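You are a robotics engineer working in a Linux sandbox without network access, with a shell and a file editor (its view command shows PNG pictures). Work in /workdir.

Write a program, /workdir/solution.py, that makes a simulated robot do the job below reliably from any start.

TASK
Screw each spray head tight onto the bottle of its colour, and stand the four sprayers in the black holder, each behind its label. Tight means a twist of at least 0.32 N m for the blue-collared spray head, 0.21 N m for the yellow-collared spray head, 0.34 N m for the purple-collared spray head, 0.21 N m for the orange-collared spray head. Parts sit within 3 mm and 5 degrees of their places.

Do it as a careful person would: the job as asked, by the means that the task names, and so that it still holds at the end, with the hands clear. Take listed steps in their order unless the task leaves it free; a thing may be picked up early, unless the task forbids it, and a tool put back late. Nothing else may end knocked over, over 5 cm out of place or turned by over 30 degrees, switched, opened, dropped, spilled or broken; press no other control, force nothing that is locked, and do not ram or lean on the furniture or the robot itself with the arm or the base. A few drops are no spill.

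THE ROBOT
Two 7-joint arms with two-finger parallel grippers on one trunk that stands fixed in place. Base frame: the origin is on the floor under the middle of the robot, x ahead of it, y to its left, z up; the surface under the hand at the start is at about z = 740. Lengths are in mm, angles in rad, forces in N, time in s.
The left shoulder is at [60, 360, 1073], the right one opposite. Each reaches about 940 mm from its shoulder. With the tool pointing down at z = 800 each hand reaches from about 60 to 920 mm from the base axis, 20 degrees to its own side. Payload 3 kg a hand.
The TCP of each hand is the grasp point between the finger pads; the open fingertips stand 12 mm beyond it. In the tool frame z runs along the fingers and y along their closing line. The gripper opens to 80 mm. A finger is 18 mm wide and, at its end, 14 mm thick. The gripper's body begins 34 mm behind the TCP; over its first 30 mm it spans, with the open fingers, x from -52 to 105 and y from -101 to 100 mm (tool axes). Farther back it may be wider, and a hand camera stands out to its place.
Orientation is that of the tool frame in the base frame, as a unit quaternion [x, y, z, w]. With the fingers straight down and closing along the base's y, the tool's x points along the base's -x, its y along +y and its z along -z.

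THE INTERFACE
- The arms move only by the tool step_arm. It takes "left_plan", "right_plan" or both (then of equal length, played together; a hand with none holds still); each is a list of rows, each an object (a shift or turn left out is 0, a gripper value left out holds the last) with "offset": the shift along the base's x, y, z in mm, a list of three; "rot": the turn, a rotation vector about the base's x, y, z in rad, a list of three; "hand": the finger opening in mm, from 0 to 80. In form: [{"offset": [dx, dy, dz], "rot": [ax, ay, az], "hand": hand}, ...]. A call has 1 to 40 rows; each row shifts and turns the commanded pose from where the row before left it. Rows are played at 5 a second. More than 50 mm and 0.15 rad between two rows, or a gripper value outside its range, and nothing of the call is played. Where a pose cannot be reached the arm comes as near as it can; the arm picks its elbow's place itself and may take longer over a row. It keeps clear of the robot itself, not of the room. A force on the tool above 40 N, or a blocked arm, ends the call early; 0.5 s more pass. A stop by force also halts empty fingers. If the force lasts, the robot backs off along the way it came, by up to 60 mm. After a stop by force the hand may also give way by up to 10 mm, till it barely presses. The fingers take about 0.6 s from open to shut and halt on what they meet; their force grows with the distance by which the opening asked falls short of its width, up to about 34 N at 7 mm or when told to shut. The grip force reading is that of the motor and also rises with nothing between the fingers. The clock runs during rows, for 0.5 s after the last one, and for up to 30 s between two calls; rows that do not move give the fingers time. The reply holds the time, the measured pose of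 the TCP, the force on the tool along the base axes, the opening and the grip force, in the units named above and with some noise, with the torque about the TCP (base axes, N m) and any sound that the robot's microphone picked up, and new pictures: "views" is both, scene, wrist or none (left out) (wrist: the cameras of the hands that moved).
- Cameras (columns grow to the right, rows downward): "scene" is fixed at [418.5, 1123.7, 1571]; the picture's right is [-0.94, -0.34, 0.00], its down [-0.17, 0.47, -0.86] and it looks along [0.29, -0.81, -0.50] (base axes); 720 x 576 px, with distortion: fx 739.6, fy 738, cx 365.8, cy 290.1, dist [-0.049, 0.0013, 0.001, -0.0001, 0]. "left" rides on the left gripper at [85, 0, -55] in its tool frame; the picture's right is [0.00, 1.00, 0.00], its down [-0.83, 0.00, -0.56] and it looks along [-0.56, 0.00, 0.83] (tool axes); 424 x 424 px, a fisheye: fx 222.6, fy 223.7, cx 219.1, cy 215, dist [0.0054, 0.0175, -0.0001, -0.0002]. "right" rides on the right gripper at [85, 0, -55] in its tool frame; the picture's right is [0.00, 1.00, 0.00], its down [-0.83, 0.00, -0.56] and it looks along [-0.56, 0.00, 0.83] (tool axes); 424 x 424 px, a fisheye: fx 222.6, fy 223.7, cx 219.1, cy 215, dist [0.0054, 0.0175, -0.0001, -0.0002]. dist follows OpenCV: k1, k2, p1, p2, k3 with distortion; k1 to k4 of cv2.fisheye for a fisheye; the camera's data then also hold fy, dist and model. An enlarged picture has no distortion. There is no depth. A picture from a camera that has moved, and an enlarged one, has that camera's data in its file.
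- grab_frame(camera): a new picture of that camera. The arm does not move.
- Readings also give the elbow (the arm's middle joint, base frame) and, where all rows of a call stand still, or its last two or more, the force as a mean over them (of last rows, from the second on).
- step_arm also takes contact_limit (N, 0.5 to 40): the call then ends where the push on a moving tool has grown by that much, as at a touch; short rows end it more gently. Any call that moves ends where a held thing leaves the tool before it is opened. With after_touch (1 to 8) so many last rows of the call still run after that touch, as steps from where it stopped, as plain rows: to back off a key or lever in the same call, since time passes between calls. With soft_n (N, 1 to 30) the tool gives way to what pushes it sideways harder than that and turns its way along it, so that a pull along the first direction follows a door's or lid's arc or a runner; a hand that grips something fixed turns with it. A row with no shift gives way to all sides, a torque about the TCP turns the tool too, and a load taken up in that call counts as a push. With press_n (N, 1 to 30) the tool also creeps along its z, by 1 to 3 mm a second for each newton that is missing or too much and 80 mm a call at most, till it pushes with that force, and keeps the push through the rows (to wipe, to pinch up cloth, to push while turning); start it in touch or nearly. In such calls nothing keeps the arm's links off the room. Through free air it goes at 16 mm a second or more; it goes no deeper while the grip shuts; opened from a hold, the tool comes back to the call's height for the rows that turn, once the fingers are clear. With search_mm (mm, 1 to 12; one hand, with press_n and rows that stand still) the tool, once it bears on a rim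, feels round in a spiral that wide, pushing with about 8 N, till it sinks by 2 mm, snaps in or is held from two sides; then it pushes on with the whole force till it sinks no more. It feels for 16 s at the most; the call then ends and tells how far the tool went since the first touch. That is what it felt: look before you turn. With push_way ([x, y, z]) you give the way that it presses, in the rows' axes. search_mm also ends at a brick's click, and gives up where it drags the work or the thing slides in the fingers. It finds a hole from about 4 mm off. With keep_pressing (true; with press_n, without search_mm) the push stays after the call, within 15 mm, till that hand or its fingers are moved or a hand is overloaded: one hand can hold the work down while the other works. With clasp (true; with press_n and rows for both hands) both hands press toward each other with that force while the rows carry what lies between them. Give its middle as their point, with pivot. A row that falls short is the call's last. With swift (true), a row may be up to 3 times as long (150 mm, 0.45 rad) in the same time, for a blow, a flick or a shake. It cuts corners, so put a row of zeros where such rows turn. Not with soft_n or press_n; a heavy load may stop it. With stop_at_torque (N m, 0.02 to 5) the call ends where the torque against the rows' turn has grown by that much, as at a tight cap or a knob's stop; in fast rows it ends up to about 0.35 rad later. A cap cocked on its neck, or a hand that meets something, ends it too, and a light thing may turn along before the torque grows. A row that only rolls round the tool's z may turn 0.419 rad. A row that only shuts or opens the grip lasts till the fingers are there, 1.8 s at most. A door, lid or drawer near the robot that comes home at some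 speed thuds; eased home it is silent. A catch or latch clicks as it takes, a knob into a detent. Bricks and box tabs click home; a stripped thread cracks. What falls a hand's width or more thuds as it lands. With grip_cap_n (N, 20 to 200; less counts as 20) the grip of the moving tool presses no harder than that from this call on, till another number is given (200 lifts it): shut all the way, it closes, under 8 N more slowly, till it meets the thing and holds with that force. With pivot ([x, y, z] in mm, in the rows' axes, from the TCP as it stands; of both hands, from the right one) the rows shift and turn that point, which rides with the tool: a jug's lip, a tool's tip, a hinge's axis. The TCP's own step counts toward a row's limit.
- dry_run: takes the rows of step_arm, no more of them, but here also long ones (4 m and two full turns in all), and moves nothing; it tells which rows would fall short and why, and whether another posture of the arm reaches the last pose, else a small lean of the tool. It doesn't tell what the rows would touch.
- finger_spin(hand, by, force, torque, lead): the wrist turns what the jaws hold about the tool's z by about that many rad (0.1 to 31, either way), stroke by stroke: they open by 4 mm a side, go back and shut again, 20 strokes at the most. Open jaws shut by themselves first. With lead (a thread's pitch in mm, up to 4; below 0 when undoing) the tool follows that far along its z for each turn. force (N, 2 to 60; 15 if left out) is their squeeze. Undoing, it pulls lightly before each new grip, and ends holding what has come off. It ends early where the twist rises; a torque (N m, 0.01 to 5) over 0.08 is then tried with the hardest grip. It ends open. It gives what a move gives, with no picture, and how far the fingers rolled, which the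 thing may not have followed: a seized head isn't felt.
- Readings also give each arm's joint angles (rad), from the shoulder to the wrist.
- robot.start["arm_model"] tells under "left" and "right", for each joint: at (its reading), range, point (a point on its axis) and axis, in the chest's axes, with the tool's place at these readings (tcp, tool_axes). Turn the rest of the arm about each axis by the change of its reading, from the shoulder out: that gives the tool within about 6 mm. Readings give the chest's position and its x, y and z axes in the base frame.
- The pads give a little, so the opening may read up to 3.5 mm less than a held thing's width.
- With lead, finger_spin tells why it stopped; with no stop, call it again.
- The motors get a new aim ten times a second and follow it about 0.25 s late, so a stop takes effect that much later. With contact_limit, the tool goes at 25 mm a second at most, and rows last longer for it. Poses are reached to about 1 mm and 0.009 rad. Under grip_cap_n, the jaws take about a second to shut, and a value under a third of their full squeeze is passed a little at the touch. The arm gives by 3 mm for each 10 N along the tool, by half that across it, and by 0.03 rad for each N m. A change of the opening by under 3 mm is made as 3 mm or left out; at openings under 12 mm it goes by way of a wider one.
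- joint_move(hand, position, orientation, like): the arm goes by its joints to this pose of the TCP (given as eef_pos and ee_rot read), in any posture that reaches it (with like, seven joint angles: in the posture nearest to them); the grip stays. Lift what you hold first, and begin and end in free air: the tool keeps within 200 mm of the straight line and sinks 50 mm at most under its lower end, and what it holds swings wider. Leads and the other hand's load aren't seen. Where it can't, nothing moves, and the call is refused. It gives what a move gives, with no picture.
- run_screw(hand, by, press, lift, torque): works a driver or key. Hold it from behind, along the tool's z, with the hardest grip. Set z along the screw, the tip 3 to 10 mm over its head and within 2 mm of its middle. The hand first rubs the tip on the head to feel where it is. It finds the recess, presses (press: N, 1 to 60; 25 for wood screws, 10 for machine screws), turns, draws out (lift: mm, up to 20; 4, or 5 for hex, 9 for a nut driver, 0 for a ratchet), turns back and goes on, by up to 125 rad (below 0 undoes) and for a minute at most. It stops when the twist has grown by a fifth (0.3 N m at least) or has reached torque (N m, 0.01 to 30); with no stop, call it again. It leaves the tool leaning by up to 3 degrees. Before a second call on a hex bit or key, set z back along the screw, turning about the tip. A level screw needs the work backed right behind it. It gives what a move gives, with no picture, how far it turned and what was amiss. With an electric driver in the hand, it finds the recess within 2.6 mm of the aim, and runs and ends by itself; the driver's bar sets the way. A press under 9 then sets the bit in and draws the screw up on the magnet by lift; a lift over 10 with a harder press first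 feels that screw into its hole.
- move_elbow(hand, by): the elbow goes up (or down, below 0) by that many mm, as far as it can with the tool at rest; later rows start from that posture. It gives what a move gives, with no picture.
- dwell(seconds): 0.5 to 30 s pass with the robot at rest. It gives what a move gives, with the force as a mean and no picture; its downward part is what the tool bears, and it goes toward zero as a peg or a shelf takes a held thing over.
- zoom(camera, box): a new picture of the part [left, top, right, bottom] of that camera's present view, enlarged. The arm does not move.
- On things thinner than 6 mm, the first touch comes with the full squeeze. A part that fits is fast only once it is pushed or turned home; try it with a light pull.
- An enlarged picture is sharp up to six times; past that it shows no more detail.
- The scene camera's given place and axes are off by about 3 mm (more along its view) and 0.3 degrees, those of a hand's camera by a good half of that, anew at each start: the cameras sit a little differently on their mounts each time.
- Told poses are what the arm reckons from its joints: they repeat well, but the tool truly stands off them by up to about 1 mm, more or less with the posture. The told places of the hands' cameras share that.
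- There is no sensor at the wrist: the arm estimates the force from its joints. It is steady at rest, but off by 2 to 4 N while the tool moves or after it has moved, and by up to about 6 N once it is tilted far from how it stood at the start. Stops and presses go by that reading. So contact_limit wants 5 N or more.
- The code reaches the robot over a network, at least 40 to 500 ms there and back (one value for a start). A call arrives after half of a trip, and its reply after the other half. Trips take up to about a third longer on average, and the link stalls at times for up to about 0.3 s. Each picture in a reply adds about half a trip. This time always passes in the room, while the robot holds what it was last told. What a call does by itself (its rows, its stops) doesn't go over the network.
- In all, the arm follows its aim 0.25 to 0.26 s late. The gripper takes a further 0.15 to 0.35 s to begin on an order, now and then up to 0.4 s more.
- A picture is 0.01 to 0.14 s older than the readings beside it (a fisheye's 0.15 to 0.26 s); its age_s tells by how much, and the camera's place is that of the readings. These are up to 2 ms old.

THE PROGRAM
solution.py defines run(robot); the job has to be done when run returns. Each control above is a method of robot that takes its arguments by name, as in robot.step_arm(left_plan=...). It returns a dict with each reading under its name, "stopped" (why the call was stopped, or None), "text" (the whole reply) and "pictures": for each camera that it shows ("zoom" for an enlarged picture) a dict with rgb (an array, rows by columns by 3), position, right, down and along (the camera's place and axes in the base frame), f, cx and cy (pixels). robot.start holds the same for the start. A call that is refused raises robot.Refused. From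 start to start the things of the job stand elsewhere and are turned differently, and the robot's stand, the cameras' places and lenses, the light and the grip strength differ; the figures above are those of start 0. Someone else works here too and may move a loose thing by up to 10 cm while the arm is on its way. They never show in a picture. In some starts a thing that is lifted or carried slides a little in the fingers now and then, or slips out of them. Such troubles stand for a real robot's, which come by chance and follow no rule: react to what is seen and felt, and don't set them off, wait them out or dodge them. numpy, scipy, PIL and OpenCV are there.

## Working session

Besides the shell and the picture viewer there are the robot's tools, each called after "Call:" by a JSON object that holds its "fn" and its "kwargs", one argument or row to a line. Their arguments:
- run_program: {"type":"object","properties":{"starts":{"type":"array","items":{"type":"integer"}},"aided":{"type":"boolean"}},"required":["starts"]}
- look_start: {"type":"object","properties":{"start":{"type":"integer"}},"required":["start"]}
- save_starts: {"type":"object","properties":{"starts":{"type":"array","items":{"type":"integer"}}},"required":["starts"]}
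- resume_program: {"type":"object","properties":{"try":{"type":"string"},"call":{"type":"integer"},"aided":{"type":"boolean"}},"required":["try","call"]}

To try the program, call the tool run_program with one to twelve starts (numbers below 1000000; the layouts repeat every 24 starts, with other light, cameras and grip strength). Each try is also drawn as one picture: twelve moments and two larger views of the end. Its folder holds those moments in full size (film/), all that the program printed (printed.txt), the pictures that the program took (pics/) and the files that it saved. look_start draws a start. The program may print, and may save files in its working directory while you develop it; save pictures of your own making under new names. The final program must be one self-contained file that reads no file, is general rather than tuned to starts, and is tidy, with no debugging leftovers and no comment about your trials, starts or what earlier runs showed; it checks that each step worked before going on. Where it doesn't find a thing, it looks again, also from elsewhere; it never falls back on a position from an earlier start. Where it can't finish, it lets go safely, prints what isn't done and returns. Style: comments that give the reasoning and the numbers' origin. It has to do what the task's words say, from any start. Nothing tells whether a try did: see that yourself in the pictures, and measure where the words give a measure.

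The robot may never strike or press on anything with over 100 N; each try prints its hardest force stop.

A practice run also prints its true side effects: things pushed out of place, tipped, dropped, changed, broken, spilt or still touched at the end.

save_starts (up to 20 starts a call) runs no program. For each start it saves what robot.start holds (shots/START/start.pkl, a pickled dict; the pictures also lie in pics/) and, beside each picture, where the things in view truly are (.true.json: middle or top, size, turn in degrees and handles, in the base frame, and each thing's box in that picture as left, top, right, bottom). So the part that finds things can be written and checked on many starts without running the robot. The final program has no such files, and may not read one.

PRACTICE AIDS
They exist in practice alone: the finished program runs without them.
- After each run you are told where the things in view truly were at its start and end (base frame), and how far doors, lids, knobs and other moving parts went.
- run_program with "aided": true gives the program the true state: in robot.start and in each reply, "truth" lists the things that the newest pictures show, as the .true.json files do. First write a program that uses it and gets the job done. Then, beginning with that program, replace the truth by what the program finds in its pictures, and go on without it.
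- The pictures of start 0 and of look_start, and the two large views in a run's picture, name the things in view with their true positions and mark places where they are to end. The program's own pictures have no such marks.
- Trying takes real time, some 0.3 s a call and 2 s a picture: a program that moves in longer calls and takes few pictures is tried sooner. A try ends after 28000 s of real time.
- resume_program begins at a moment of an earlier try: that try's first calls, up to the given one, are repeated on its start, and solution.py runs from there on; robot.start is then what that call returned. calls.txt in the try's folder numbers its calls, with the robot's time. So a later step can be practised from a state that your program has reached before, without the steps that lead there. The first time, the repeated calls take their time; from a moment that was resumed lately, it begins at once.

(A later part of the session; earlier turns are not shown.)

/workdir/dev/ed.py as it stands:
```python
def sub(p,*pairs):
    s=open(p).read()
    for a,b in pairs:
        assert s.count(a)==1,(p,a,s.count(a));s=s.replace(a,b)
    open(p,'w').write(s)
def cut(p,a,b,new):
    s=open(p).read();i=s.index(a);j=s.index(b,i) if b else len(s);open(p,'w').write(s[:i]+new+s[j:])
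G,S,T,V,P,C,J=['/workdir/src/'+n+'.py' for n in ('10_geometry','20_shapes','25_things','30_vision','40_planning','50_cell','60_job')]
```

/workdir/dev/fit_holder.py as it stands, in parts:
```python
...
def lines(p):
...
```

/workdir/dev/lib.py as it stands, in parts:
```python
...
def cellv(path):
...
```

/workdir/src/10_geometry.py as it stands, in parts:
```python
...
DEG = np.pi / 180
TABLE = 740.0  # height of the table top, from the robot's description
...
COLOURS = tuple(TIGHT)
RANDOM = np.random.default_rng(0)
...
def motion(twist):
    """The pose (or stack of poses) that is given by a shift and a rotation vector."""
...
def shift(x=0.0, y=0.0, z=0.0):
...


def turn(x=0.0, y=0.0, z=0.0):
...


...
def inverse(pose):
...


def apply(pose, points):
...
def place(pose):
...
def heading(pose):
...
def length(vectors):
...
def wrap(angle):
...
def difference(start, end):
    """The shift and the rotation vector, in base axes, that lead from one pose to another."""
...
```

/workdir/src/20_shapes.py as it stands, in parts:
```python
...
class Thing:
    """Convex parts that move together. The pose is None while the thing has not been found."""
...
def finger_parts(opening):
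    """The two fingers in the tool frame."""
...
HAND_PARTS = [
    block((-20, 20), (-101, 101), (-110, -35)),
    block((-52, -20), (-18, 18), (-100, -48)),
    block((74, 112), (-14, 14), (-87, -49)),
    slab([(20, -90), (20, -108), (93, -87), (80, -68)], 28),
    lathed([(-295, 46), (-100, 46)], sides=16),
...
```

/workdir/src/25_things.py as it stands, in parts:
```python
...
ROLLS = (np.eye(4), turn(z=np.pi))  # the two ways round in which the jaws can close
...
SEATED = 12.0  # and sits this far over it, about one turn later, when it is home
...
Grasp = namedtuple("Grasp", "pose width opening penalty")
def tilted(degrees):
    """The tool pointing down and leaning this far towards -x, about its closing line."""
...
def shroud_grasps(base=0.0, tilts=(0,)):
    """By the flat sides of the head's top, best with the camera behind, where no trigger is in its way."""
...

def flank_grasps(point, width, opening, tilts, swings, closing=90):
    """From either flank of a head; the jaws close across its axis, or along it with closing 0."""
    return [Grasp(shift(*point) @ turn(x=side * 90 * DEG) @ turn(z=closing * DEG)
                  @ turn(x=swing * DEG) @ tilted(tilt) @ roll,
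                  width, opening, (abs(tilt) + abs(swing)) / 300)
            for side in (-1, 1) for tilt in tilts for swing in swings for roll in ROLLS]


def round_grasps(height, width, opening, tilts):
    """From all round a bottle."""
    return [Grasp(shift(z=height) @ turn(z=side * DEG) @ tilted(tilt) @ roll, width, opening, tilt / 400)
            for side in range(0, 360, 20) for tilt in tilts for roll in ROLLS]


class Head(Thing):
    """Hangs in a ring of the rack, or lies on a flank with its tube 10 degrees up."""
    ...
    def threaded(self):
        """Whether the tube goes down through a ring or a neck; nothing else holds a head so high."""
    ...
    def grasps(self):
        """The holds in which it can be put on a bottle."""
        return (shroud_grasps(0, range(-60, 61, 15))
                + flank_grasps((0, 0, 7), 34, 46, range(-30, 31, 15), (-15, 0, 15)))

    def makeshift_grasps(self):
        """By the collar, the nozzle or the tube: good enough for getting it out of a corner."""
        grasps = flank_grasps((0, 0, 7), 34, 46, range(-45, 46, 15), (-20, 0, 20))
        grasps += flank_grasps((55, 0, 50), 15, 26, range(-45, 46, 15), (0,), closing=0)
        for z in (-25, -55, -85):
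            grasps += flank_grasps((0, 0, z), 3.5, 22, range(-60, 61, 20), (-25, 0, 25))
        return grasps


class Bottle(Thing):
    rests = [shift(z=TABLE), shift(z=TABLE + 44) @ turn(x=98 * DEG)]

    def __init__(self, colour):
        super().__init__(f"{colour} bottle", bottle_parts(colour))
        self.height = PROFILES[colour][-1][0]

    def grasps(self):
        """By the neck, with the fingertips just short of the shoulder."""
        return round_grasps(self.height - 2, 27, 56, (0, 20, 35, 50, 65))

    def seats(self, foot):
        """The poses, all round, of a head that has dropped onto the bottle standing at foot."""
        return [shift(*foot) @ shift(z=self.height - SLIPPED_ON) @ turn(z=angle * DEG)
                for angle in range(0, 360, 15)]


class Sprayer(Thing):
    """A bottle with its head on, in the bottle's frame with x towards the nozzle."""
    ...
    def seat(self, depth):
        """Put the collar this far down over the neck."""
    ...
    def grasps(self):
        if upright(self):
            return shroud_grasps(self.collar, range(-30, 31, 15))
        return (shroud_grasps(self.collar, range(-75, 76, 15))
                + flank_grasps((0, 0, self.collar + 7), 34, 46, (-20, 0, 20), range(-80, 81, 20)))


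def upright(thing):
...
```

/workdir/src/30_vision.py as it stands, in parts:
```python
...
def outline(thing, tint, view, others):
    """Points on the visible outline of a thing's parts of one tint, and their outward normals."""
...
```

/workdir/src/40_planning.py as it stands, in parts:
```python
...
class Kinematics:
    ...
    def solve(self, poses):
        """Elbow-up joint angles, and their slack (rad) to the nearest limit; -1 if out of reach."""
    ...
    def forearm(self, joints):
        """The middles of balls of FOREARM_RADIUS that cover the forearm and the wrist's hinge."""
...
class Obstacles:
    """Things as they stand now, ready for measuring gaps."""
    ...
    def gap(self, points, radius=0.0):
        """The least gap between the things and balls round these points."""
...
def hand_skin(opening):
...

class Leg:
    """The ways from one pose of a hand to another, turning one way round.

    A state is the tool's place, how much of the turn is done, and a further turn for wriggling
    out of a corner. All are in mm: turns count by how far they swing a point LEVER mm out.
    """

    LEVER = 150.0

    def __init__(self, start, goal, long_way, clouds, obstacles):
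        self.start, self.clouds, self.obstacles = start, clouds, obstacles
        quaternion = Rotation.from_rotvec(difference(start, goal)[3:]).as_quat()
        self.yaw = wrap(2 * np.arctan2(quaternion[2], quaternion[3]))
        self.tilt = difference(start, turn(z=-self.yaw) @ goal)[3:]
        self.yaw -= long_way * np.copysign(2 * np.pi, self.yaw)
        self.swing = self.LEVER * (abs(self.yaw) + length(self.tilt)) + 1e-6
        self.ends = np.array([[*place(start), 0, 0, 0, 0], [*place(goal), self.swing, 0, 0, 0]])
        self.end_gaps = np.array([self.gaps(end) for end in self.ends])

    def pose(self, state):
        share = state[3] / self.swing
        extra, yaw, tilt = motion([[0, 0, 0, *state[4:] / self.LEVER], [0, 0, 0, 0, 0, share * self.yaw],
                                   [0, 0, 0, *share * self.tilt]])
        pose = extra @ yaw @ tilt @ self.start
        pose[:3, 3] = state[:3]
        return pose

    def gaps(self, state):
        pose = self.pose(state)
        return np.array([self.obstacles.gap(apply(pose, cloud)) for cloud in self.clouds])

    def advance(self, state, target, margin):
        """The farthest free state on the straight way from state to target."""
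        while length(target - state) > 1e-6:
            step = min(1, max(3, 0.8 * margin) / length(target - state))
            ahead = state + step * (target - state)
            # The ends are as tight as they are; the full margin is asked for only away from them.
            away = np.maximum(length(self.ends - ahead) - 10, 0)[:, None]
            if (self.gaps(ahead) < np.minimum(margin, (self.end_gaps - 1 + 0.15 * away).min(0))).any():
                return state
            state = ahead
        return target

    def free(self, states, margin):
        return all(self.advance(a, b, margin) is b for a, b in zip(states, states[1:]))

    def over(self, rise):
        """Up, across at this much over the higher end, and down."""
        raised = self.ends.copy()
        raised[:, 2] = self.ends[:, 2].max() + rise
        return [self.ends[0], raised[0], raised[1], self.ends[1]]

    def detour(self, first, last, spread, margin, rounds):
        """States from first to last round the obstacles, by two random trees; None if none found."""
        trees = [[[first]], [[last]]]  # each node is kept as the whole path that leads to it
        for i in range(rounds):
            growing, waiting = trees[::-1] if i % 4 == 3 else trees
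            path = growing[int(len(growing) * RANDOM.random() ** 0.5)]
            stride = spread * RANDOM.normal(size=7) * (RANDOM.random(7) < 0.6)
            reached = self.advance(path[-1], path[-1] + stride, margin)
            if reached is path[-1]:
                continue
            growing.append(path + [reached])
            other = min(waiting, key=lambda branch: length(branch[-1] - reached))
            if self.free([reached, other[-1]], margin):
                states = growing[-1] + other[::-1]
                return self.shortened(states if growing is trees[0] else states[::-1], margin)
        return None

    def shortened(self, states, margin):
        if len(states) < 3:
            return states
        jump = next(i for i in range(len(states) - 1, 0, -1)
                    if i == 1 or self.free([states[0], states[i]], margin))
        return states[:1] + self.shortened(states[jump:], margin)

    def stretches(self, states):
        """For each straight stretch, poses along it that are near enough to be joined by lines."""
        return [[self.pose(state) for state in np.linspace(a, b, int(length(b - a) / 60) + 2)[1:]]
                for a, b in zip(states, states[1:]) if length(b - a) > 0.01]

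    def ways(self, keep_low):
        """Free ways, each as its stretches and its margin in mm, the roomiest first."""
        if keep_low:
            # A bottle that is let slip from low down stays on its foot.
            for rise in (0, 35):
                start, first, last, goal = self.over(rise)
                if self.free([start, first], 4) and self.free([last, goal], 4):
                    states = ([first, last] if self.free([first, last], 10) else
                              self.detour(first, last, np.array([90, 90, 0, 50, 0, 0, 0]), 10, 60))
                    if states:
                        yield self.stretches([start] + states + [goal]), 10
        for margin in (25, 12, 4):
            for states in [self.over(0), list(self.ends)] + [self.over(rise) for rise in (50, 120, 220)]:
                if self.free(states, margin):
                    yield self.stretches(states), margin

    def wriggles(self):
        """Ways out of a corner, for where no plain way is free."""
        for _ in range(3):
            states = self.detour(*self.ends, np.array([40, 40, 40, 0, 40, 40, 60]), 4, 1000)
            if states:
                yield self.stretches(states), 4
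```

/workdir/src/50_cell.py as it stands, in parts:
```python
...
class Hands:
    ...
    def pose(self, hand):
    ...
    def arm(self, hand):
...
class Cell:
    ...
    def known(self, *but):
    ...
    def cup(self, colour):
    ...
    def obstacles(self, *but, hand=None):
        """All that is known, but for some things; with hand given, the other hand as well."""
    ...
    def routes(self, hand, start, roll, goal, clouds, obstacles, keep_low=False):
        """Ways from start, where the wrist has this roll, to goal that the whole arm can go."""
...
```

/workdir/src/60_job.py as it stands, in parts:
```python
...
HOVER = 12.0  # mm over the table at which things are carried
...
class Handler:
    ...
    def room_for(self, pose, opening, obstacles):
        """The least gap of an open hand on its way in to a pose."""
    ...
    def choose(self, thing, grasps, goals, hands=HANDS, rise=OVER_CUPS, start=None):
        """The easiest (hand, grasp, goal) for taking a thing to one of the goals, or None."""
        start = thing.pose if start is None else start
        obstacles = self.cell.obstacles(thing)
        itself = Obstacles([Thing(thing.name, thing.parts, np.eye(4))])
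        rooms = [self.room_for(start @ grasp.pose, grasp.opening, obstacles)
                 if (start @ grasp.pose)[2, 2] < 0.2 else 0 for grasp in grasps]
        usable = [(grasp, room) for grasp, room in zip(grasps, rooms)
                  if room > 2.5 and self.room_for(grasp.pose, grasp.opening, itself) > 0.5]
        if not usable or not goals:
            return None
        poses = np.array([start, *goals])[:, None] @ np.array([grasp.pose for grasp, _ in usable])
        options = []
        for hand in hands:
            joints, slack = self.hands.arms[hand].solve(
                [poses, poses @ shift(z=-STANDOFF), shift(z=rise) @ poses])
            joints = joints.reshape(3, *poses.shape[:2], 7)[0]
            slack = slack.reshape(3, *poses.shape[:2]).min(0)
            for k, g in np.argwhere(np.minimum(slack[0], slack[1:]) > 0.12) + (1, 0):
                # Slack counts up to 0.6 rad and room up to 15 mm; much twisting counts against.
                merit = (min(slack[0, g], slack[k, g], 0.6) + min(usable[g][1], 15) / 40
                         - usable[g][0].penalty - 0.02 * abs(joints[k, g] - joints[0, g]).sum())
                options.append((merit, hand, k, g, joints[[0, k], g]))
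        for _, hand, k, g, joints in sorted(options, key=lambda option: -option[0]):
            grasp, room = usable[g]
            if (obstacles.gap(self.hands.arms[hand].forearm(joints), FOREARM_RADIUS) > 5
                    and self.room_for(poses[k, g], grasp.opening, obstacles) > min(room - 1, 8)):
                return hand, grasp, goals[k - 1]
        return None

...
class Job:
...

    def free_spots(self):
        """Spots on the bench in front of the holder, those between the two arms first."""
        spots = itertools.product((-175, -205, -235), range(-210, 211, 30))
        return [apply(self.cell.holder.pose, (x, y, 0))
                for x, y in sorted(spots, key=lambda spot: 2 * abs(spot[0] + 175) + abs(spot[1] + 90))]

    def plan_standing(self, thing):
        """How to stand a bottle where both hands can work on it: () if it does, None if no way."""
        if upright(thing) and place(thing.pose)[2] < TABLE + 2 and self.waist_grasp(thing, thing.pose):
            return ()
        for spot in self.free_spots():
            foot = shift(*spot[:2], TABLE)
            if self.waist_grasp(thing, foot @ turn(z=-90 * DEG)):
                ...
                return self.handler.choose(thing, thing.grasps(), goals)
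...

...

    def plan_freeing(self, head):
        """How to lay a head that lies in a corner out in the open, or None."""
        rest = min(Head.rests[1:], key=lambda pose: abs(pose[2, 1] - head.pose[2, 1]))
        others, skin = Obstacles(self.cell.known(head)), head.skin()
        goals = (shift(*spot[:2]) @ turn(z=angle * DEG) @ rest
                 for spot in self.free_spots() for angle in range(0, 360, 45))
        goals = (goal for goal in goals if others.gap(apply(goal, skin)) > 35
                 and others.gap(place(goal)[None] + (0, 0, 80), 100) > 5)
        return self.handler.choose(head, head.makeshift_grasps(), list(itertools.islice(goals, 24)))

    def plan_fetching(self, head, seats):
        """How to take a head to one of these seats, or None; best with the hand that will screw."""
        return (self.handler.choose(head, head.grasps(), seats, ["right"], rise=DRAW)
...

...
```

View /workdir/pics/m.jpg

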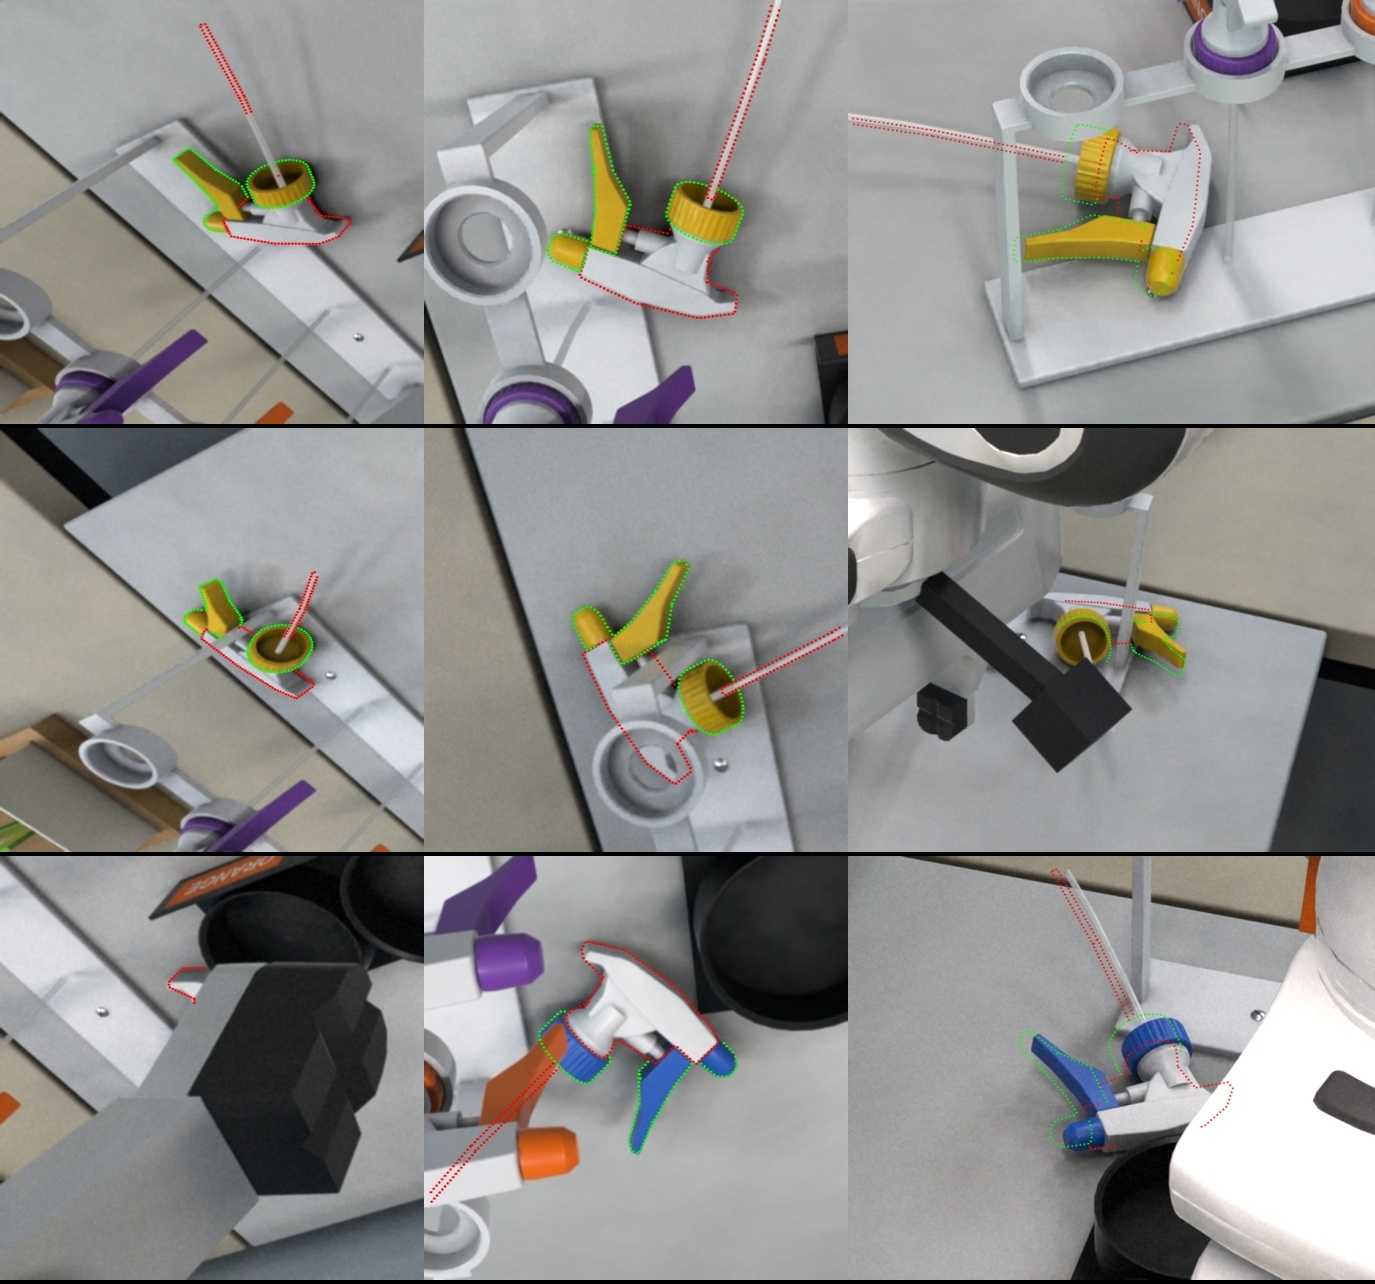

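```bash
cd /workdir && cat > dev/ly.py <<'E'
exec(open('/workdir/dev/lib.py').read())
CASES={1:('023_start1',10,(658,-552)),2:('023_start2',9,(608,-502)),8:('024_start8',9,(708,-202)),10:('023_start10',9,(708,-302)),11:('024_start11',9,(708,-302)),12:('023_start12',9,(608,-602)),21:('024_start21',9,(708,-302))}
def case(n,done=(),shelved=True):
    r,v,rk=CASES[n];d,V,T,c=cellv(f'/workdir/runs/{r}/v{v:03d}.pkl')
    c.rack.pose=shift(*rk,TABLE);c.room.pose=c.holder.pose=shift(rk[0]+60,rk[1]+315,TABLE)
    j=Job(c.robot);j.cell=c;j.hands=c.hands;j.handler=Handler(c)
    for col in COLOURS:
        j.heads[col]=h=T[col+' head'];j.bottles[col]=T[col+' bottle']
        h.pose=shift(*(d['truth'][col+'-collared spray head']['centre']-apply(h.pose,(16.7,0,-28))))@h.pose
    ly=[h for h in j.heads.values() if not upright(h)][0]
    for col in done:
        if j.heads[col] is ly: continue
        c.loose=[t for t in c.loose if not t.name.startswith(col)]
        if shelved is True or col in shelved:
            s=j.sprayers[col]=Sprayer(col,c.cup(col));s.seat(SEATED);s.tight=True;c.loose.append(s)
    return j,ly
E
cat > /tmp/a.py <<'E'
exec(open('/workdir/dev/ly.py').read())
def fam(point,width,opening,tilts,swings,closing=90,backs=(0,)):
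    return [((t,s,b,ri),Grasp(shift(*point)@turn(x=side*90*DEG)@turn(z=closing*DEG)@turn(x=s*DEG)@tilted(t)@roll@shift(z=-b),width,opening,0)) for side in(-1,1) for t in tilts for s in swings for b in backs for ri,roll in enumerate(ROLLS)]
F={'collar':fam((0,0,7),34,46,range(-45,46,15),(-30,-15,0,15,30),90,(0,5)),'nozzle':fam((55,0,50),15,26,range(-45,46,15),(-10,0,10),0,(4,8)),'long':fam((14,0,30),60,72,(-15,0,15),(-10,0,10),0,(4,8))}
for z in(-25,-55,-85,-105): F['t%d'%z]=fam((0,0,z),3.5,22,range(-60,61,20),(-25,0,25))
for n in map(int,sys.argv[1:]):
  for tag,a in (('start',((),)),('bare',(COLOURS,())),('full',(COLOURS,))):
    j,h=case(n,*a);ob=j.cell.obstacles(h);it=Obstacles([Thing('',h.parts,np.eye(4))]);o=[]
    for k,G in F.items():
        G=[g for g in G if (h.pose@g[1].pose)[2,2]<.2]
        sl=j.hands.arms['right'].solve([h.pose@g.pose for _,g in G])[1]
        R=[(round(float(j.handler.room_for(h.pose@g.pose,g.opening,ob)),1),p,g) for (p,g),s in zip(G,sl) if s>.12]
        R=[r[:2] for r in R if r[0]>2 and j.handler.room_for(r[2].pose,r[2].opening,it)>.5]
        if R: o.append(f'{k}:{len(R)} {max(R)}'.replace(', ',','))
    print(n,tag,*o,flush=True)
E
time (python3 /tmp/a.py 1 2 8 10 > /tmp/o1 & python3 /tmp/a.py 11 12 21 > /tmp/o2; wait; cat /tmp/o1 /tmp/o2)
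```

```text
1 start t-55:1 (7.9,(20,0,0,1)) t-85:1 (8.6,(0,0,0,1)) t-105:3 (13.7,(0,0,0,1))
1 bare t-55:2 (7.9,(20,0,0,1)) t-85:1 (11.8,(0,0,0,1)) t-105:3 (13.7,(0,0,0,1))
1 full
2 start
2 bare
2 full
8 start
8 bare
8 full
10 start long:2 (8.1,(0,10,8,1))
10 bare long:2 (8.1,(0,10,8,1)) t-85:1 (5.1,(40,25,0,1)) t-105:2 (5.9,(20,25,0,1))
10 full long:2 (8.1,(0,10,8,1))
11 start t-25:1 (3.1,(40,0,0,1)) t-55:4 (9.5,(20,0,0,0)) t-85:12 (13.4,(0,0,0,0)) t-105:15 (15.2,(0,0,0,0))
11 bare t-25:1 (5.7,(40,0,0,1)) t-55:4 (9.5,(20,0,0,1)) t-85:12 (13.4,(0,0,0,0)) t-105:15 (15.2,(0,0,0,0))
11 full t-25:1 (5.7,(40,0,0,1)) t-55:4 (9.5,(20,0,0,1)) t-85:12 (13.4,(0,0,0,0)) t-105:15 (15.2,(0,0,0,0))
12 start
12 bare
12 full
21 start t-25:3 (5.4,(40,-25,0,0)) t-55:7 (16.5,(40,-25,0,0)) t-85:12 (30.6,(20,0,0,0)) t-105:14 (37.2,(20,0,0,0))
21 bare t-25:3 (5.4,(40,-25,0,0)) t-55:7 (16.5,(40,-25,0,0)) t-85:13 (30.6,(20,0,0,0)) t-105:15 (37.2,(20,0,0,0))
21 full t-25:3 (5.4,(40,-25,0,0)) t-55:7 (16.5,(40,-25,0,0)) t-85:13 (30.6,(20,0,0,0)) t-105:15 (37.2,(20,0,0,0))
real	0m13.361s
user	0m24.401s
sys	0m0.122s
```

```bash
cd /workdir && cat > /tmp/a.py <<'E'
exec(open('/workdir/dev/ly.py').read())
U=np.random.default_rng(1).uniform
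def g(side,point,opening,t,s,c,b,r): return shift(*point)@turn(x=side*90*DEG)@turn(z=c*DEG)@turn(x=s*DEG)@tilted(t)@ROLLS[r]@shift(z=-b)
F={'collar':lambda:((0,0,7),42,U(-60,60),U(-40,40),90,U(0,8)),'nozzle':lambda:((56,0,50),23,U(-60,60),U(-25,25),0,U(3,10)),
'long+':lambda:((14,0,30),68,U(-30,30),U(-12,12),0,U(3,10)),'long-':lambda:((-13,0,29),67,U(-30,30),U(-12,12),0,U(3,10)),
'tube':lambda:((0,0,U(-110,-12)),14,U(-70,70),U(-40,40),90,U(0,8)),'trig':lambda:((54,0,-2),14,U(-60,60),U(-15,15),90+SD*25,U(0,9))}
for n in map(int,sys.argv[1:]):
  for tag,a in (('start',((),)),('bare',(COLOURS,())),('full',(COLOURS,))):
    j,h=case(n,*a);ob=j.cell.obstacles(h);it=Obstacles([h]);o=[];SD=side=-int(np.sign(h.pose[2,1]))
    for k,f in F.items():
        P=[(*f(),int(U(0,2))) for _ in range(500)];G=[h.pose@g(side,*p) for p in P]
        sl=j.hands.arms['right'].solve(G)[1];R=[]
        for p,T,s in zip(P,G,sl):
            if s<.12: continue
            r=ob.gap(apply(T,hand_skin(p[1])))
            if r>1.5 and it.gap(apply(T,hand_skin(p[1])))>.5: R.append((round(float(r),1),int(min(r,*[ob.gap(apply(T@shift(z=-b),hand_skin(p[1]))) for b in(12,25)])),int(j.handler.room_for(T,p[1],ob)),(int(p[0][2]),int(p[2]),int(p[3]),int(p[5]),p[6])))
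        if R: o.append(f'{k}:{len(R)} {max(R)[0]}/{max(r[1] for r in R)}/{max(r[2] for r in R)}{max(R)[3]}'.replace(', ',','))
    print(n,tag,*o,flush=True)
E
time (python3 /tmp/a.py 1 2 8 10 > /tmp/o1 & python3 /tmp/a.py 11 12 21 > /tmp/o2; wait; cat /tmp/o1 /tmp/o2)
```

```text
1 start tube:24 18.4/18/14(-103,-6,-7,4,1)
1 bare long+:13 6.4/6/6(30,-8,8,8,1) tube:24 20.2/20/20(-108,6,-1,4,1)
1 full tube:4 4.3/1/1(-69,2,-22,3,1)
2 start
2 bare long+:8 5.1/5/5(30,9,11,6,0) long-:30 8.1/8/8(29,2,11,9,0)
2 full
8 start trig:14 6.6/0/-2(-2,-25,8,5,0)
8 bare trig:13 7.6/6/7(-2,-26,4,4,0)
8 full
10 start long+:17 7.6/7/7(30,-8,11,8,1) tube:1 3.1/3/3(-101,17,30,3,0) trig:146 10.8/10/10(-2,6,3,8,0)
10 bare long+:26 8.3/8/8(30,-2,10,7,1) tube:13 5.7/5/5(-97,22,26,7,1) trig:179 14.2/14/14(-2,8,-7,8,1)
10 full long+:17 8.9/8/8(30,0,8,9,1) tube:2 2.9/2/0(-30,62,-13,6,1) trig:174 13.1/13/13(-2,13,-7,8,0)
11 start tube:105 21.6/21/21(-104,6,-2,6,0)
11 bare tube:112 20.8/20/20(-108,6,-1,4,1)
11 full tube:102 19.2/19/19(-105,38,1,7,1)
12 start long-:18 4.6/2/1(29,13,5,8,0) trig:32 7.2/6/6(-2,-10,-7,6,1)
12 bare long-:31 6.5/6/6(29,23,9,9,1) trig:21 6.4/6/6(-2,-7,-7,2,1)
12 full trig:21 6.3/6/5(-2,-13,-7,3,0)
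21 start tube:96 40.0/40/40(-108,58,-7,5,1) trig:68 5.9/5/5(-2,58,7,6,1)
21 bare tube:90 36.5/36/36(-102,62,-13,5,1) trig:69 6.8/6/6(-2,52,8,8,1)
21 full tube:74 40.0/40/40(-107,19,2,5,0) trig:74 6.4/6/6(-2,49,10,8,1)
real	0m31.284s
user	0m55.904s
sys	0m0.120s
```

```bash
cd /workdir && python3 - <<'E'
exec(open('dev/ed.py').read())
cut(T,"def flank_grasps(","def round_grasps(",'''def flank_grasps(x, z, closing, width, tilts, swings, short=4, penalty=0.0):
    """From either flank of a head, at (x, z) of its outline.

    The jaws close at an angle of closing degrees to the head's axis, with 4 mm of play a side. They
    stay short of its middle by some mm, which keeps their tips off the table.
    """
    return [Grasp(shift(x, 0, z) @ turn(y=closing * DEG) @ turn(x=(side * 90 + swing) * DEG)
                  @ tilted(tilt) @ roll @ shift(z=-short),
                  width, max(round(width) + 8, 16), penalty + (abs(tilt) + abs(swing)) / 500)
            for side in (-1, 1) for tilt in tilts for swing in swings for roll in ROLLS]


''')
cut(T,'''        return (shroud_grasps(0, range(-60, 61, 15))''',"class Bottle",'''        return (shroud_grasps(0, range(-60, 61, 15))
                + flank_grasps(0, 2, 90, 34, range(-30, 31, 10), (-15, 0, 15)))

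    def makeshift_grasps(self):
        """Holds that only serve to get it out of a corner."""
        grasps = []
        for x, height in ((14, 60), (-13, 58)):  # between its top and the collar's edge, beside the tube
            grasps += flank_grasps(x, height / 2, 0, height, range(-24, 25, 8), (-10, 0, 10), short=8)
        for x, z, closing in ((0.4, -30, 89), (0.7, -55, 89), (2, -80, 85), (4, -105, 85)):  # by the tube
            grasps += flank_grasps(x, z, closing, 3.5, range(-60, 61, 15), (-20, 0, 20), penalty=-z / 1000)
        # By the trigger's tip alone, which does not pull the trigger.
        return grasps + flank_grasps(54.5, -2.5, 64, 5.5, range(-48, 49, 8), (-8, 0, 8), penalty=0.2)


''')
sub(T,("flank_grasps((0, 0, self.collar + 7), 34, 46, (-20, 0, 20), range(-80, 81, 20)))","flank_grasps(0, self.collar + 3, 90, 34, (-10, 0, 10), range(-80, 81, 20)))"))
cut(J,"    def plan_freeing(self, head):","    def plan_fetching(",'''    def plan_freeing(self, head):
        """How to lay a head that lies in a corner out in the open, or None."""
        rest = min(Head.rests[1:], key=lambda pose: abs(pose[2, 1] - head.pose[2, 1]))
        others, skin = Obstacles(self.cell.known(head)), head.skin()
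        goals = (shift(*spot[:2]) @ turn(z=angle * DEG) @ rest
                 for spot in self.free_spots() for angle in range(0, 360, 45))
        goals = (goal for goal in goals if others.gap(apply(goal, skin)) > 25
                 and others.gap(place(goal)[None] + (0, 0, 90), 105) > 5
                 and self.handler.choose(head, head.grasps(), [goal], start=goal))
        return self.handler.choose(head, head.makeshift_grasps(), itertools.islice(goals, 12))

''')
sub(J,('''        if not usable or not goals:
            return None
''','''        goals = list(goals) if usable else []
        if not goals:
            return None
'''),("> min(room - 1, 8)):","> min(room - 1, 3)):"))
E
cat > /tmp/a.py <<'E'
exec(open('/workdir/dev/ly.py').read())
def way(j,hand,h,g,start,goal):
    a,b=start@g.pose,goal@g.pose;t=time.time()
    cl=[hand_skin(round(g.width)),apply(inverse(g.pose),h.skin())]
    w=next(j.cell.routes(hand,a,j.hands.arms[hand].solve(a)[0][0,6],b,cl,j.cell.obstacles(h)),None)
    return f'way {w and (len(w[0]),w[1])} {time.time()-t:.0f}s'
for n in map(int,sys.argv[1:]):
  for tag,a in (('start',((),)),('y',(('yellow','blue'),)),('yp',(('yellow','blue','purple'),)),('bare',(COLOURS,('yellow','blue','purple')))):
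    j,h=case(n,*a);col=h.name.split()[0];t=time.time();b=j.bottles[col]
    if tag=='bare': j.cell.loose.append(Sprayer('orange',shift(*j.free_spots()[0])@turn(z=-1.5)))
    else: b.pose=shift(*j.free_spots()[0])
    p=j.plan_freeing(h);o=f'{time.time()-t:.0f}s'
    if p:
        hand,g,goal=p
        o+=f" {hand} w{g.width} at{place(g.pose).round()} room {j.handler.room_for(h.pose@g.pose,g.opening,j.cell.obstacles(h)):.1f} goal {place(inverse(j.cell.holder.pose)@goal)[:2].round()} "+way(j,hand,h,g,h.pose,shift(z=HOVER)@goal)
        h.pose=goal
        if tag=='bare': j.cell.loose[-1].pose=j.cell.cup('orange');q=j.plan_standing(b);b.pose=q[2] if q else b.pose;o+=f' work {place(inverse(j.cell.holder.pose)@b.pose)[:2].round()}'
        p=j.plan_fetching(h,b.seats(place(b.pose)))
        if p: o+=f' | {p[0]} z{(p[2]@p[1].pose)[:3,2]} '+way(j,p[0],h,p[1],goal,shift(z=150)@p[2])
    print(n,tag,o,flush=True)
    if p and 'None' not in o: break
E
time (python3 /tmp/a.py 1 2 8 10 > /tmp/o1 2>&1 & python3 /tmp/a.py 11 12 21 > /tmp/o2 2>&1; wait; cat /tmp/o1 /tmp/o2)
```

```text
1 start 2s
1 y 10s right w3.5 at[  2.  -4. -81.] room 14.6 goal [-175.   90.] way (6, 4) 70s | right z[ 0.49 -0.85  0.17] way (2, 25) 0s
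2 start 2s
2 y 1s
2 yp 1s
2 bare 10s
8 start 1s
8 y 1s
8 yp 1s
8 bare 7s
10 start 11s left w60 at[15. -8. 29.] room 7.5 goal [-175.   60.] way (3, 12) 0s | right z[ 0.49 -0.85  0.17] way (3, 25) 0s
11 start 11s right w3.5 at[   5.   -4. -105.] room 10.8 goal [-205.   60.] way (5, 4) 18s | right z[ 0.49 -0.85  0.17] way (3, 25) 0s
12 start 3s
12 y 7s right w5.5 at[53. -4. -1.] room 3.3 goal [-175.   90.] way (4, 4) 34s | right z[-0.91  0.24 -0.34] way (2, 25) 0s
21 start 9s right w3.5 at[   4.   -4. -105.] room 17.3 goal [-175.   60.] way None 70s | right z[ 0.49 -0.85  0.17] way (3, 25) 0s
21 y 4s right w3.5 at[   4.   -4. -105.] room 17.3 goal [-175.   60.] way None 38s | right z[ 0.49 -0.85  0.17] way (3, 25) 0s
21 yp 4s right w3.5 at[   4.   -4. -105.] room 17.3 goal [-175.   60.] way None 36s | right z[ 0.49 -0.85  0.17] way (3, 25) 0s
21 bare 1s
real	3m56.505s
user	7m39.969s
sys	0m0.195s
```

```bash
cd /workdir && python3 - <<'E'
exec(open('dev/ed.py').read())
cut(P,"class Leg:",None,'''class Leg:
    """The ways from one pose of a hand to another, turning one way round.

    clouds are the skins of the hand and of its load, if any, in the tool frame. A state is the
    place of the load (or else of the tool), how much of the turn is done, and a further turn for
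    wriggling out of a corner. All are in mm: turns count by how far they swing a point LEVER mm out.
    """

    LEVER = 150.0

    def __init__(self, start, goal, long_way, clouds, obstacles):
        self.start, self.clouds, self.obstacles = start, clouds, obstacles
        self.pivot = clouds[1].mean(0) if clouds[1:] else np.zeros(3)
        quaternion = Rotation.from_rotvec(difference(start, goal)[3:]).as_quat()
        self.yaw = wrap(2 * np.arctan2(quaternion[2], quaternion[3]))
        self.tilt = difference(start, turn(z=-self.yaw) @ goal)[3:]
        self.yaw -= long_way * np.copysign(2 * np.pi, self.yaw)
        self.swing = self.LEVER * (abs(self.yaw) + length(self.tilt)) + 1e-6
        self.ends = np.array([[*apply(start, self.pivot), 0, 0, 0, 0],
                              [*apply(goal, self.pivot), self.swing, 0, 0, 0]])
        self.end_gaps = np.array([self.gaps(end) for end in self.ends])

    def pose(self, state):
        share = state[3] / self.swing
        extra, yaw, tilt = motion([[0, 0, 0, *state[4:] / self.LEVER], [0, 0, 0, 0, 0, share * self.yaw],
                                   [0, 0, 0, *share * self.tilt]])
        pose = extra @ yaw @ tilt @ self.start
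        pose[:3, 3] = state[:3] - pose[:3, :3] @ self.pivot
        return pose

    def gaps(self, state):
        pose = self.pose(state)
        return np.array([self.obstacles.gap(apply(pose, cloud)) for cloud in self.clouds])

    def advance(self, state, target, margin):
        """The farthest free state on the straight way from state to target."""
        step = 3.0
        while length(target - state) > 1e-6:
            ahead = state + min(1, step / length(target - state)) * (target - state)
            gaps = self.gaps(ahead)
            # The ends are as tight as they are; the full margin is asked for only away from them.
            away = np.maximum(length(self.ends - ahead) - 10, 0)[:, None]
            if (gaps < np.minimum(margin, (self.end_gaps - 1 + 0.15 * away).min(0))).any():
                return state
            state, step = ahead, max(3, 0.7 * gaps.min())
        return target

    def free(self, states, margin):
        return all(self.advance(a, b, margin) is b for a, b in zip(states, states[1:]))

    def over(self, first, rise):
        """From a state up, across at this much over the higher end, and down to the goal."""
        raised = np.array([first, self.ends[1]])
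        raised[:, 2] = raised[:, 2].max() + rise
        return [first, raised[0], raised[1], self.ends[1]]

    def detour(self, first, finish, spread, margin, rounds):
        """Stride about at random from first until the states finish(state) are free; or None."""
        paths, visits, places = [[first]], [0], set()
        for _ in range(rounds):
            # Each place is entered once, and the least tried goes next: that drives the search outward.
            index = np.argmin(visits + 3 * RANDOM.random(len(visits)))
            visits[index] += 1
            stride = spread * RANDOM.normal(size=7) * (RANDOM.random(7) < 0.6)
            reached = self.advance(paths[index][-1], paths[index][-1] + stride, margin)
            cell = tuple(np.round((reached - first)[:3] / 10)) + (round(reached[6] / 50),)
            if cell in places:
                continue
            places.add(cell)
            paths.append(paths[index] + [reached])
            visits.append(0)
            if self.free(finish(reached), margin):
                return self.shortened(paths[-1], margin) + finish(reached)[1:]
        return None

    def shortened(self, states, margin):
        if len(states) < 3:
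            return states
        jump = next(i for i in range(len(states) - 1, 0, -1)
                    if i == 1 or self.free([states[0], states[i]], margin))
        return states[:1] + self.shortened(states[jump:], margin)

    def stretches(self, states):
        """For each straight stretch, poses along it that are near enough to be joined by lines."""
        return [[self.pose(state) for state in np.linspace(a, b, int(length(b - a) / 40) + 2)[1:]]
                for a, b in zip(states, states[1:]) if length(b - a) > 0.01]

    def ways(self, keep_low):
        """Free ways, each as its stretches and its margin in mm, the roomiest first."""
        start, goal = self.ends
        # A bottle that is let slip from low down stays on its foot.
        for rise in (0, 35) if keep_low else ():
            _, first, last, _ = self.over(start, rise)
            if self.free([start, first], 4) and self.free([last, goal], 4):
                states = [first, last] if self.free([first, last], 10) else self.detour(
                    first, lambda state, last=last: [state, last], [70, 70, 0, 50, 0, 0, 0], 10, 100)
                if states:
                    yield self.stretches([start] + states + [goal]), 10
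        for margin in (25, 12, 4):
            for states in (self.over(start, 0), [start, goal], *(self.over(start, z) for z in (50, 120, 220))):
                if self.free(states, margin):
                    yield self.stretches(states), margin

    def wriggles(self):
        """Ways out of a corner to where the way up is free, for when no plain way is."""
        for margin in (6, 5, 4, 3, 3):
            states = self.detour(self.ends[0], lambda state: self.over(state, 220),
                                 [25, 25, 20, 0, 15, 15, 50], margin, 1200)
            if states:
                yield self.stretches(states), margin
''')
E
cat > /tmp/b.py <<'E'
exec(open('/workdir/dev/ly.py').read())
for n in (2,8,21):
    j,h=case(n,COLOURS,('yellow','blue','purple'));j.cell.loose.append(Sprayer('orange',shift(*j.free_spots()[0])@turn(z=-1.5)))
    ob=j.cell.obstacles(h);print(n,sorted([(round(j.handler.room_for(h.pose@g.pose,g.opening,ob),1),g.width) for g in h.makeshift_grasps() if (h.pose@g.pose)[2,2]<.2])[-3:])
    print(j.handler.choose(h,h.makeshift_grasps(),[h.pose]) is not None,[(t.name,place(inverse(j.cell.holder.pose)@t.pose).round()) for t in j.cell.loose if isinstance(t,Bottle)])
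    rest = min(Head.rests[1:], key=lambda pose: abs(pose[2, 1] - h.pose[2, 1]))
    others, skin = Obstacles(j.cell.known(h)), h.skin()
    goals = [shift(*spot[:2]) @ turn(z=angle * DEG) @ rest for spot in j.free_spots() for angle in range(0, 360, 45)]
    goals = [goal for goal in goals if others.gap(apply(goal, skin)) > 25 and others.gap(place(goal)[None] + (0, 0, 90), 105) > 5]
    print(len(goals),[(*place(inverse(j.cell.holder.pose)@g)[:2].round().tolist(),round(heading(g)/DEG)) for g in goals[:30] if j.handler.choose(h,h.grasps(),[g],start=g)][:14])
E
python3 /tmp/b.py
```

```text
2 [(np.float64(3.9), 60), (np.float64(5.9), 58), (np.float64(7.0), 58)]
False [('purple bottle', array([162., 241.,  -0.]))]
134 [(-175.0, 60.0, 45), (-175.0, 60.0, 135), (-175.0, 60.0, 180), (-175.0, 60.0, -135), (-175.0, 60.0, -90), (-175.0, 60.0, -45), (-175.0, 90.0, 45), (-175.0, 90.0, 135), (-175.0, 90.0, 180), (-175.0, 90.0, -135), (-175.0, 90.0, -90), (-175.0, 90.0, -45), (-175.0, 120.0, 0), (-175.0, 120.0, 45)]
8 [(np.float64(2.8), 5.5), (np.float64(3.0), 5.5), (np.float64(3.3), 5.5)]
True [('blue bottle', array([-55., 272.,  -0.]))]
125 [(-175.0, 60.0, 45), (-175.0, 60.0, 135), (-175.0, 60.0, 180), (-175.0, 60.0, -135), (-175.0, 60.0, -90), (-175.0, 60.0, -45), (-175.0, 90.0, 45), (-175.0, 90.0, 135), (-175.0, 90.0, 180), (-175.0, 90.0, -135), (-175.0, 90.0, -90), (-175.0, 90.0, -45), (-175.0, 120.0, 0), (-175.0, 120.0, 45)]
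21 [(np.float64(16.8), 3.5), (np.float64(17.3), 3.5), (np.float64(19.3), 3.5)]
True [('yellow bottle', array([-221.,  151.,   -0.]))]
0 []
```

```bash
cd /workdir && cat > /tmp/b.py <<'E'
exec(open('/workdir/dev/ly.py').read())
for n in (2,8):
    j,h=case(n,COLOURS,('yellow','blue','purple'));j.cell.loose.append(Sprayer('orange',shift(*j.free_spots()[0])@turn(z=-1.5)))
    ob=j.cell.obstacles(h);it=Obstacles([h]);arm=j.hands.arms['right']
    rest = min(Head.rests[1:], key=lambda pose: abs(pose[2, 1] - h.pose[2, 1]))
    for g in h.makeshift_grasps():
        T=h.pose@g.pose
        if T[2,2]<.2 and (r:=j.handler.room_for(T,g.opening,ob))>2.5:
            q,s=arm.solve([T,T@shift(z=-60)])
            G=[shift(*apply(j.cell.holder.pose,(-175,90,0))[:2])@turn(z=a*DEG)@rest@g.pose for a in range(0,360,45)]
            lim=min((Obstacles([t]).gap(apply(T@shift(z=-b),p.skin(4))),t.name,i,b) for t in j.cell.known(h)+[j.cell.room] for i,p in enumerate(finger_parts(g.opening)+HAND_PARTS) for b in(0,15,35,60))
            print(n,g.width,T[:3,2],lim[1:],round(r,1),'self',round(j.handler.room_for(T,g.opening,it),1),'slack',s,'fore',round(ob.gap(arm.forearm(q),55)),arm.solve(G)[1].round(1),[round(j.handler.room_for(x,g.opening,ob)) for x in G])
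E
python3 /tmp/b.py
```

```text
2 60 [-0.01 -0.23 -0.97] ('rack', 5, 15) 3.9 self 1.4 slack [0.23 0.26] fore -5 [ 0.7  0.6  0.6  0.6  0.7  0.3 -0.2  0.4] [8, 8, 8, 8, 8, 8, 8, 8]
2 58 [-0.01 -0.1  -1.  ] ('room', 2, 0) 7.0 self 1.8 slack [0.44 0.45] fore -20 [ 0.7  0.6  0.6  0.6  0.7  0.2 -0.   0.7] [9, 9, 9, 9, 9, 9, 9, 9]
2 58 [-0.01 -0.23 -0.97] ('room', 2, 0) 5.9 self 2.7 slack [0.18 0.22] fore -27 [ 0.7  0.6  0.6  0.7  0.8  0.3 -0.3  0.4] [8, 8, 8, 1, 5, 8, 8, 8]
8 5.5 [ 0.46 -0.37 -0.81] ('rack', 4, 35) 2.8 self 3.7 slack [0.21 0.51] fore -8 [-1.  -1.   0.6  0.1  0.8  0.7 -1.  -1. ] [-4, 3, 3, 3, 0, -27, -7, -20]
8 5.5 [ 0.56 -0.41 -0.72] ('holder', 5, 0) 3.0 self 2.1 slack [0.32 0.6 ] fore -9 [-1.  -1.   0.6 -0.   0.8  0.5 -1.  -1. ] [-5, 3, 3, 3, -8, -29, -7, -20]
8 5.5 [ 0.61 -0.31 -0.73] ('holder', 5, 0) 3.3 self 3.0 slack [0.46 0.69] fore -6 [-1.  -1.   0.6 -0.2  0.7  0.3 -1.  -1. ] [0, 5, 5, 5, -6, -16, -6, -12]
```

```bash
cd /workdir && python3 - <<'E'
exec(open('dev/ed.py').read())
sub(T,("range(-48, 49, 8), (-8, 0, 8), penalty=0.2)","range(-42, 43, 6), range(-8, 9, 4), penalty=0.2)"))
cut(J,"    def free_spots(self):","    def plan_standing(",'''    def crowding(self, point):
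        """By how many mm a point is within the room that an arm needs round a lying head."""
        return sum(max(0, 400 - length(place(head.pose) - point)) for head in self.lying_heads())

    def lying_heads(self):
        return [thing for thing in self.cell.known() if isinstance(thing, Head) and not thing.threaded()]

    def free_spots(self):
        """Spots on the bench in front of the holder, those between the two arms first."""
        spots = itertools.product((-175, -205, -235), range(-210, 211, 30))
        return [apply(self.cell.holder.pose, (x, y, 0))
                for x, y in sorted(spots, key=lambda spot: 2 * abs(spot[0] + 175) + abs(spot[1] + 90))]

''')
sub(J,('''        for spot in self.free_spots():
            foot = shift(*spot[:2], TABLE)''','''        for spot in sorted(self.free_spots(), key=self.crowding):
            foot = shift(*spot[:2], TABLE)'''))
s=open('/tmp/a.py').read()
s=s.replace("""    if tag=='bare': j.cell.loose.append(Sprayer('orange',shift(*j.free_spots()[0])@turn(z=-1.5)))
    else: b.pose=shift(*j.free_spots()[0])""","""    if tag=='bare':
        ob=j.bottles['orange'];j.cell.loose.append(Sprayer('orange',shift(*place(j.plan_standing(ob)[2]))@turn(z=-2.5)));w=j.cell.loose[-1]
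    else:
        q=j.plan_standing(b);b.pose=q[2] if q else b.pose;w=b
    tag+='';print(n,tag,'work',place(inverse(j.cell.holder.pose)@w.pose)[:2].round(),end=' ')""").replace("print(n,tag,o,","print(o,").replace("j.plan_standing(ob)[2]","(j.plan_standing(ob) or [0,0,ob.pose])[2]")
open('/tmp/a.py','w').write(s)
E
time (python3 /tmp/a.py 1 2 8 10 > /tmp/o1 2>&1 & python3 /tmp/a.py 11 12 21 > /tmp/o2 2>&1; wait; cat /tmp/o1 /tmp/o2)
```

```text
1 start work [-235.  -60.] 6s
1 y work [-235.   60.] 11s right w3.5 at[  2.  -4. -81.] room 14.6 goal [-175.  -90.] way (3, 4) 0s | right z[-0.25  0.95  0.17] way (2, 25) 0s
2 start work [-235. -150.] 4s
2 y work [-175.   90.] 3s
2 yp work [-175.   90.] 4s
2 bare work [-243.  237.] 4s right w58 at[-13.  -8.  28.] room 7.0 goal [-175.  -90.] way (3, 12) 0s work [-235.  210.] | right z[-0.49  0.85 -0.17] way (2, 25) 0s
8 start work [-235. -150.] 6s
8 y work [-235.    0.] 6s
8 yp work [-235.    0.] 6s
8 bare work [-175.   60.] 8s right w5.5 at[54. -3. -1.] room 3.7 goal [-175.  -90.] way None 1s work [-235.  120.] | right z[0.98 0.   0.17] way (2, 25) 0s
10 start work [-179.   71.] 5s left w60 at[15. -8. 29.] room 7.5 goal [-175. -120.] way (3, 25) 0s | right z[-0.    0.98  0.17] way (2, 25) 0s
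11 start work [-235.   30.] 12s right w3.5 at[  2.  -4. -80.] room 16.8 goal [-205. -120.] way (3, 12) 0s | right z[ 0.85 -0.49  0.17] way (2, 25) 0s
12 start work [-235.  -90.] 7s
12 y work [-175.   60.] 8s right w5.5 at[53. -4. -1.] room 3.3 goal [-175. -120.] way None 102s | right z[-0.47  0.81 -0.34] way (2, 25) 0s
12 yp work [-175.   60.] 5s right w5.5 at[53. -4. -1.] room 3.3 goal [-175. -120.] way None 3s | right z[-0.25  0.95 -0.17] way (2, 25) 0s
12 bare work [-175.   60.] 5s right w58 at[-16.  -7.  28.] room 4.9 goal [-175. -120.] way (4, 3) 1s work [-235.  210.] | right z[ 0.7  -0.7  -0.17] way (2, 25) 0s
21 start work [-235.   90.] 6s right w3.5 at[   4.   -4. -105.] room 17.3 goal [-175. -120.] way (7, 5) 7s | right z[ 0.95 -0.25  0.17] way (2, 25) 0s
real	2m42.494s
user	4m6.329s
sys	0m0.229s
```

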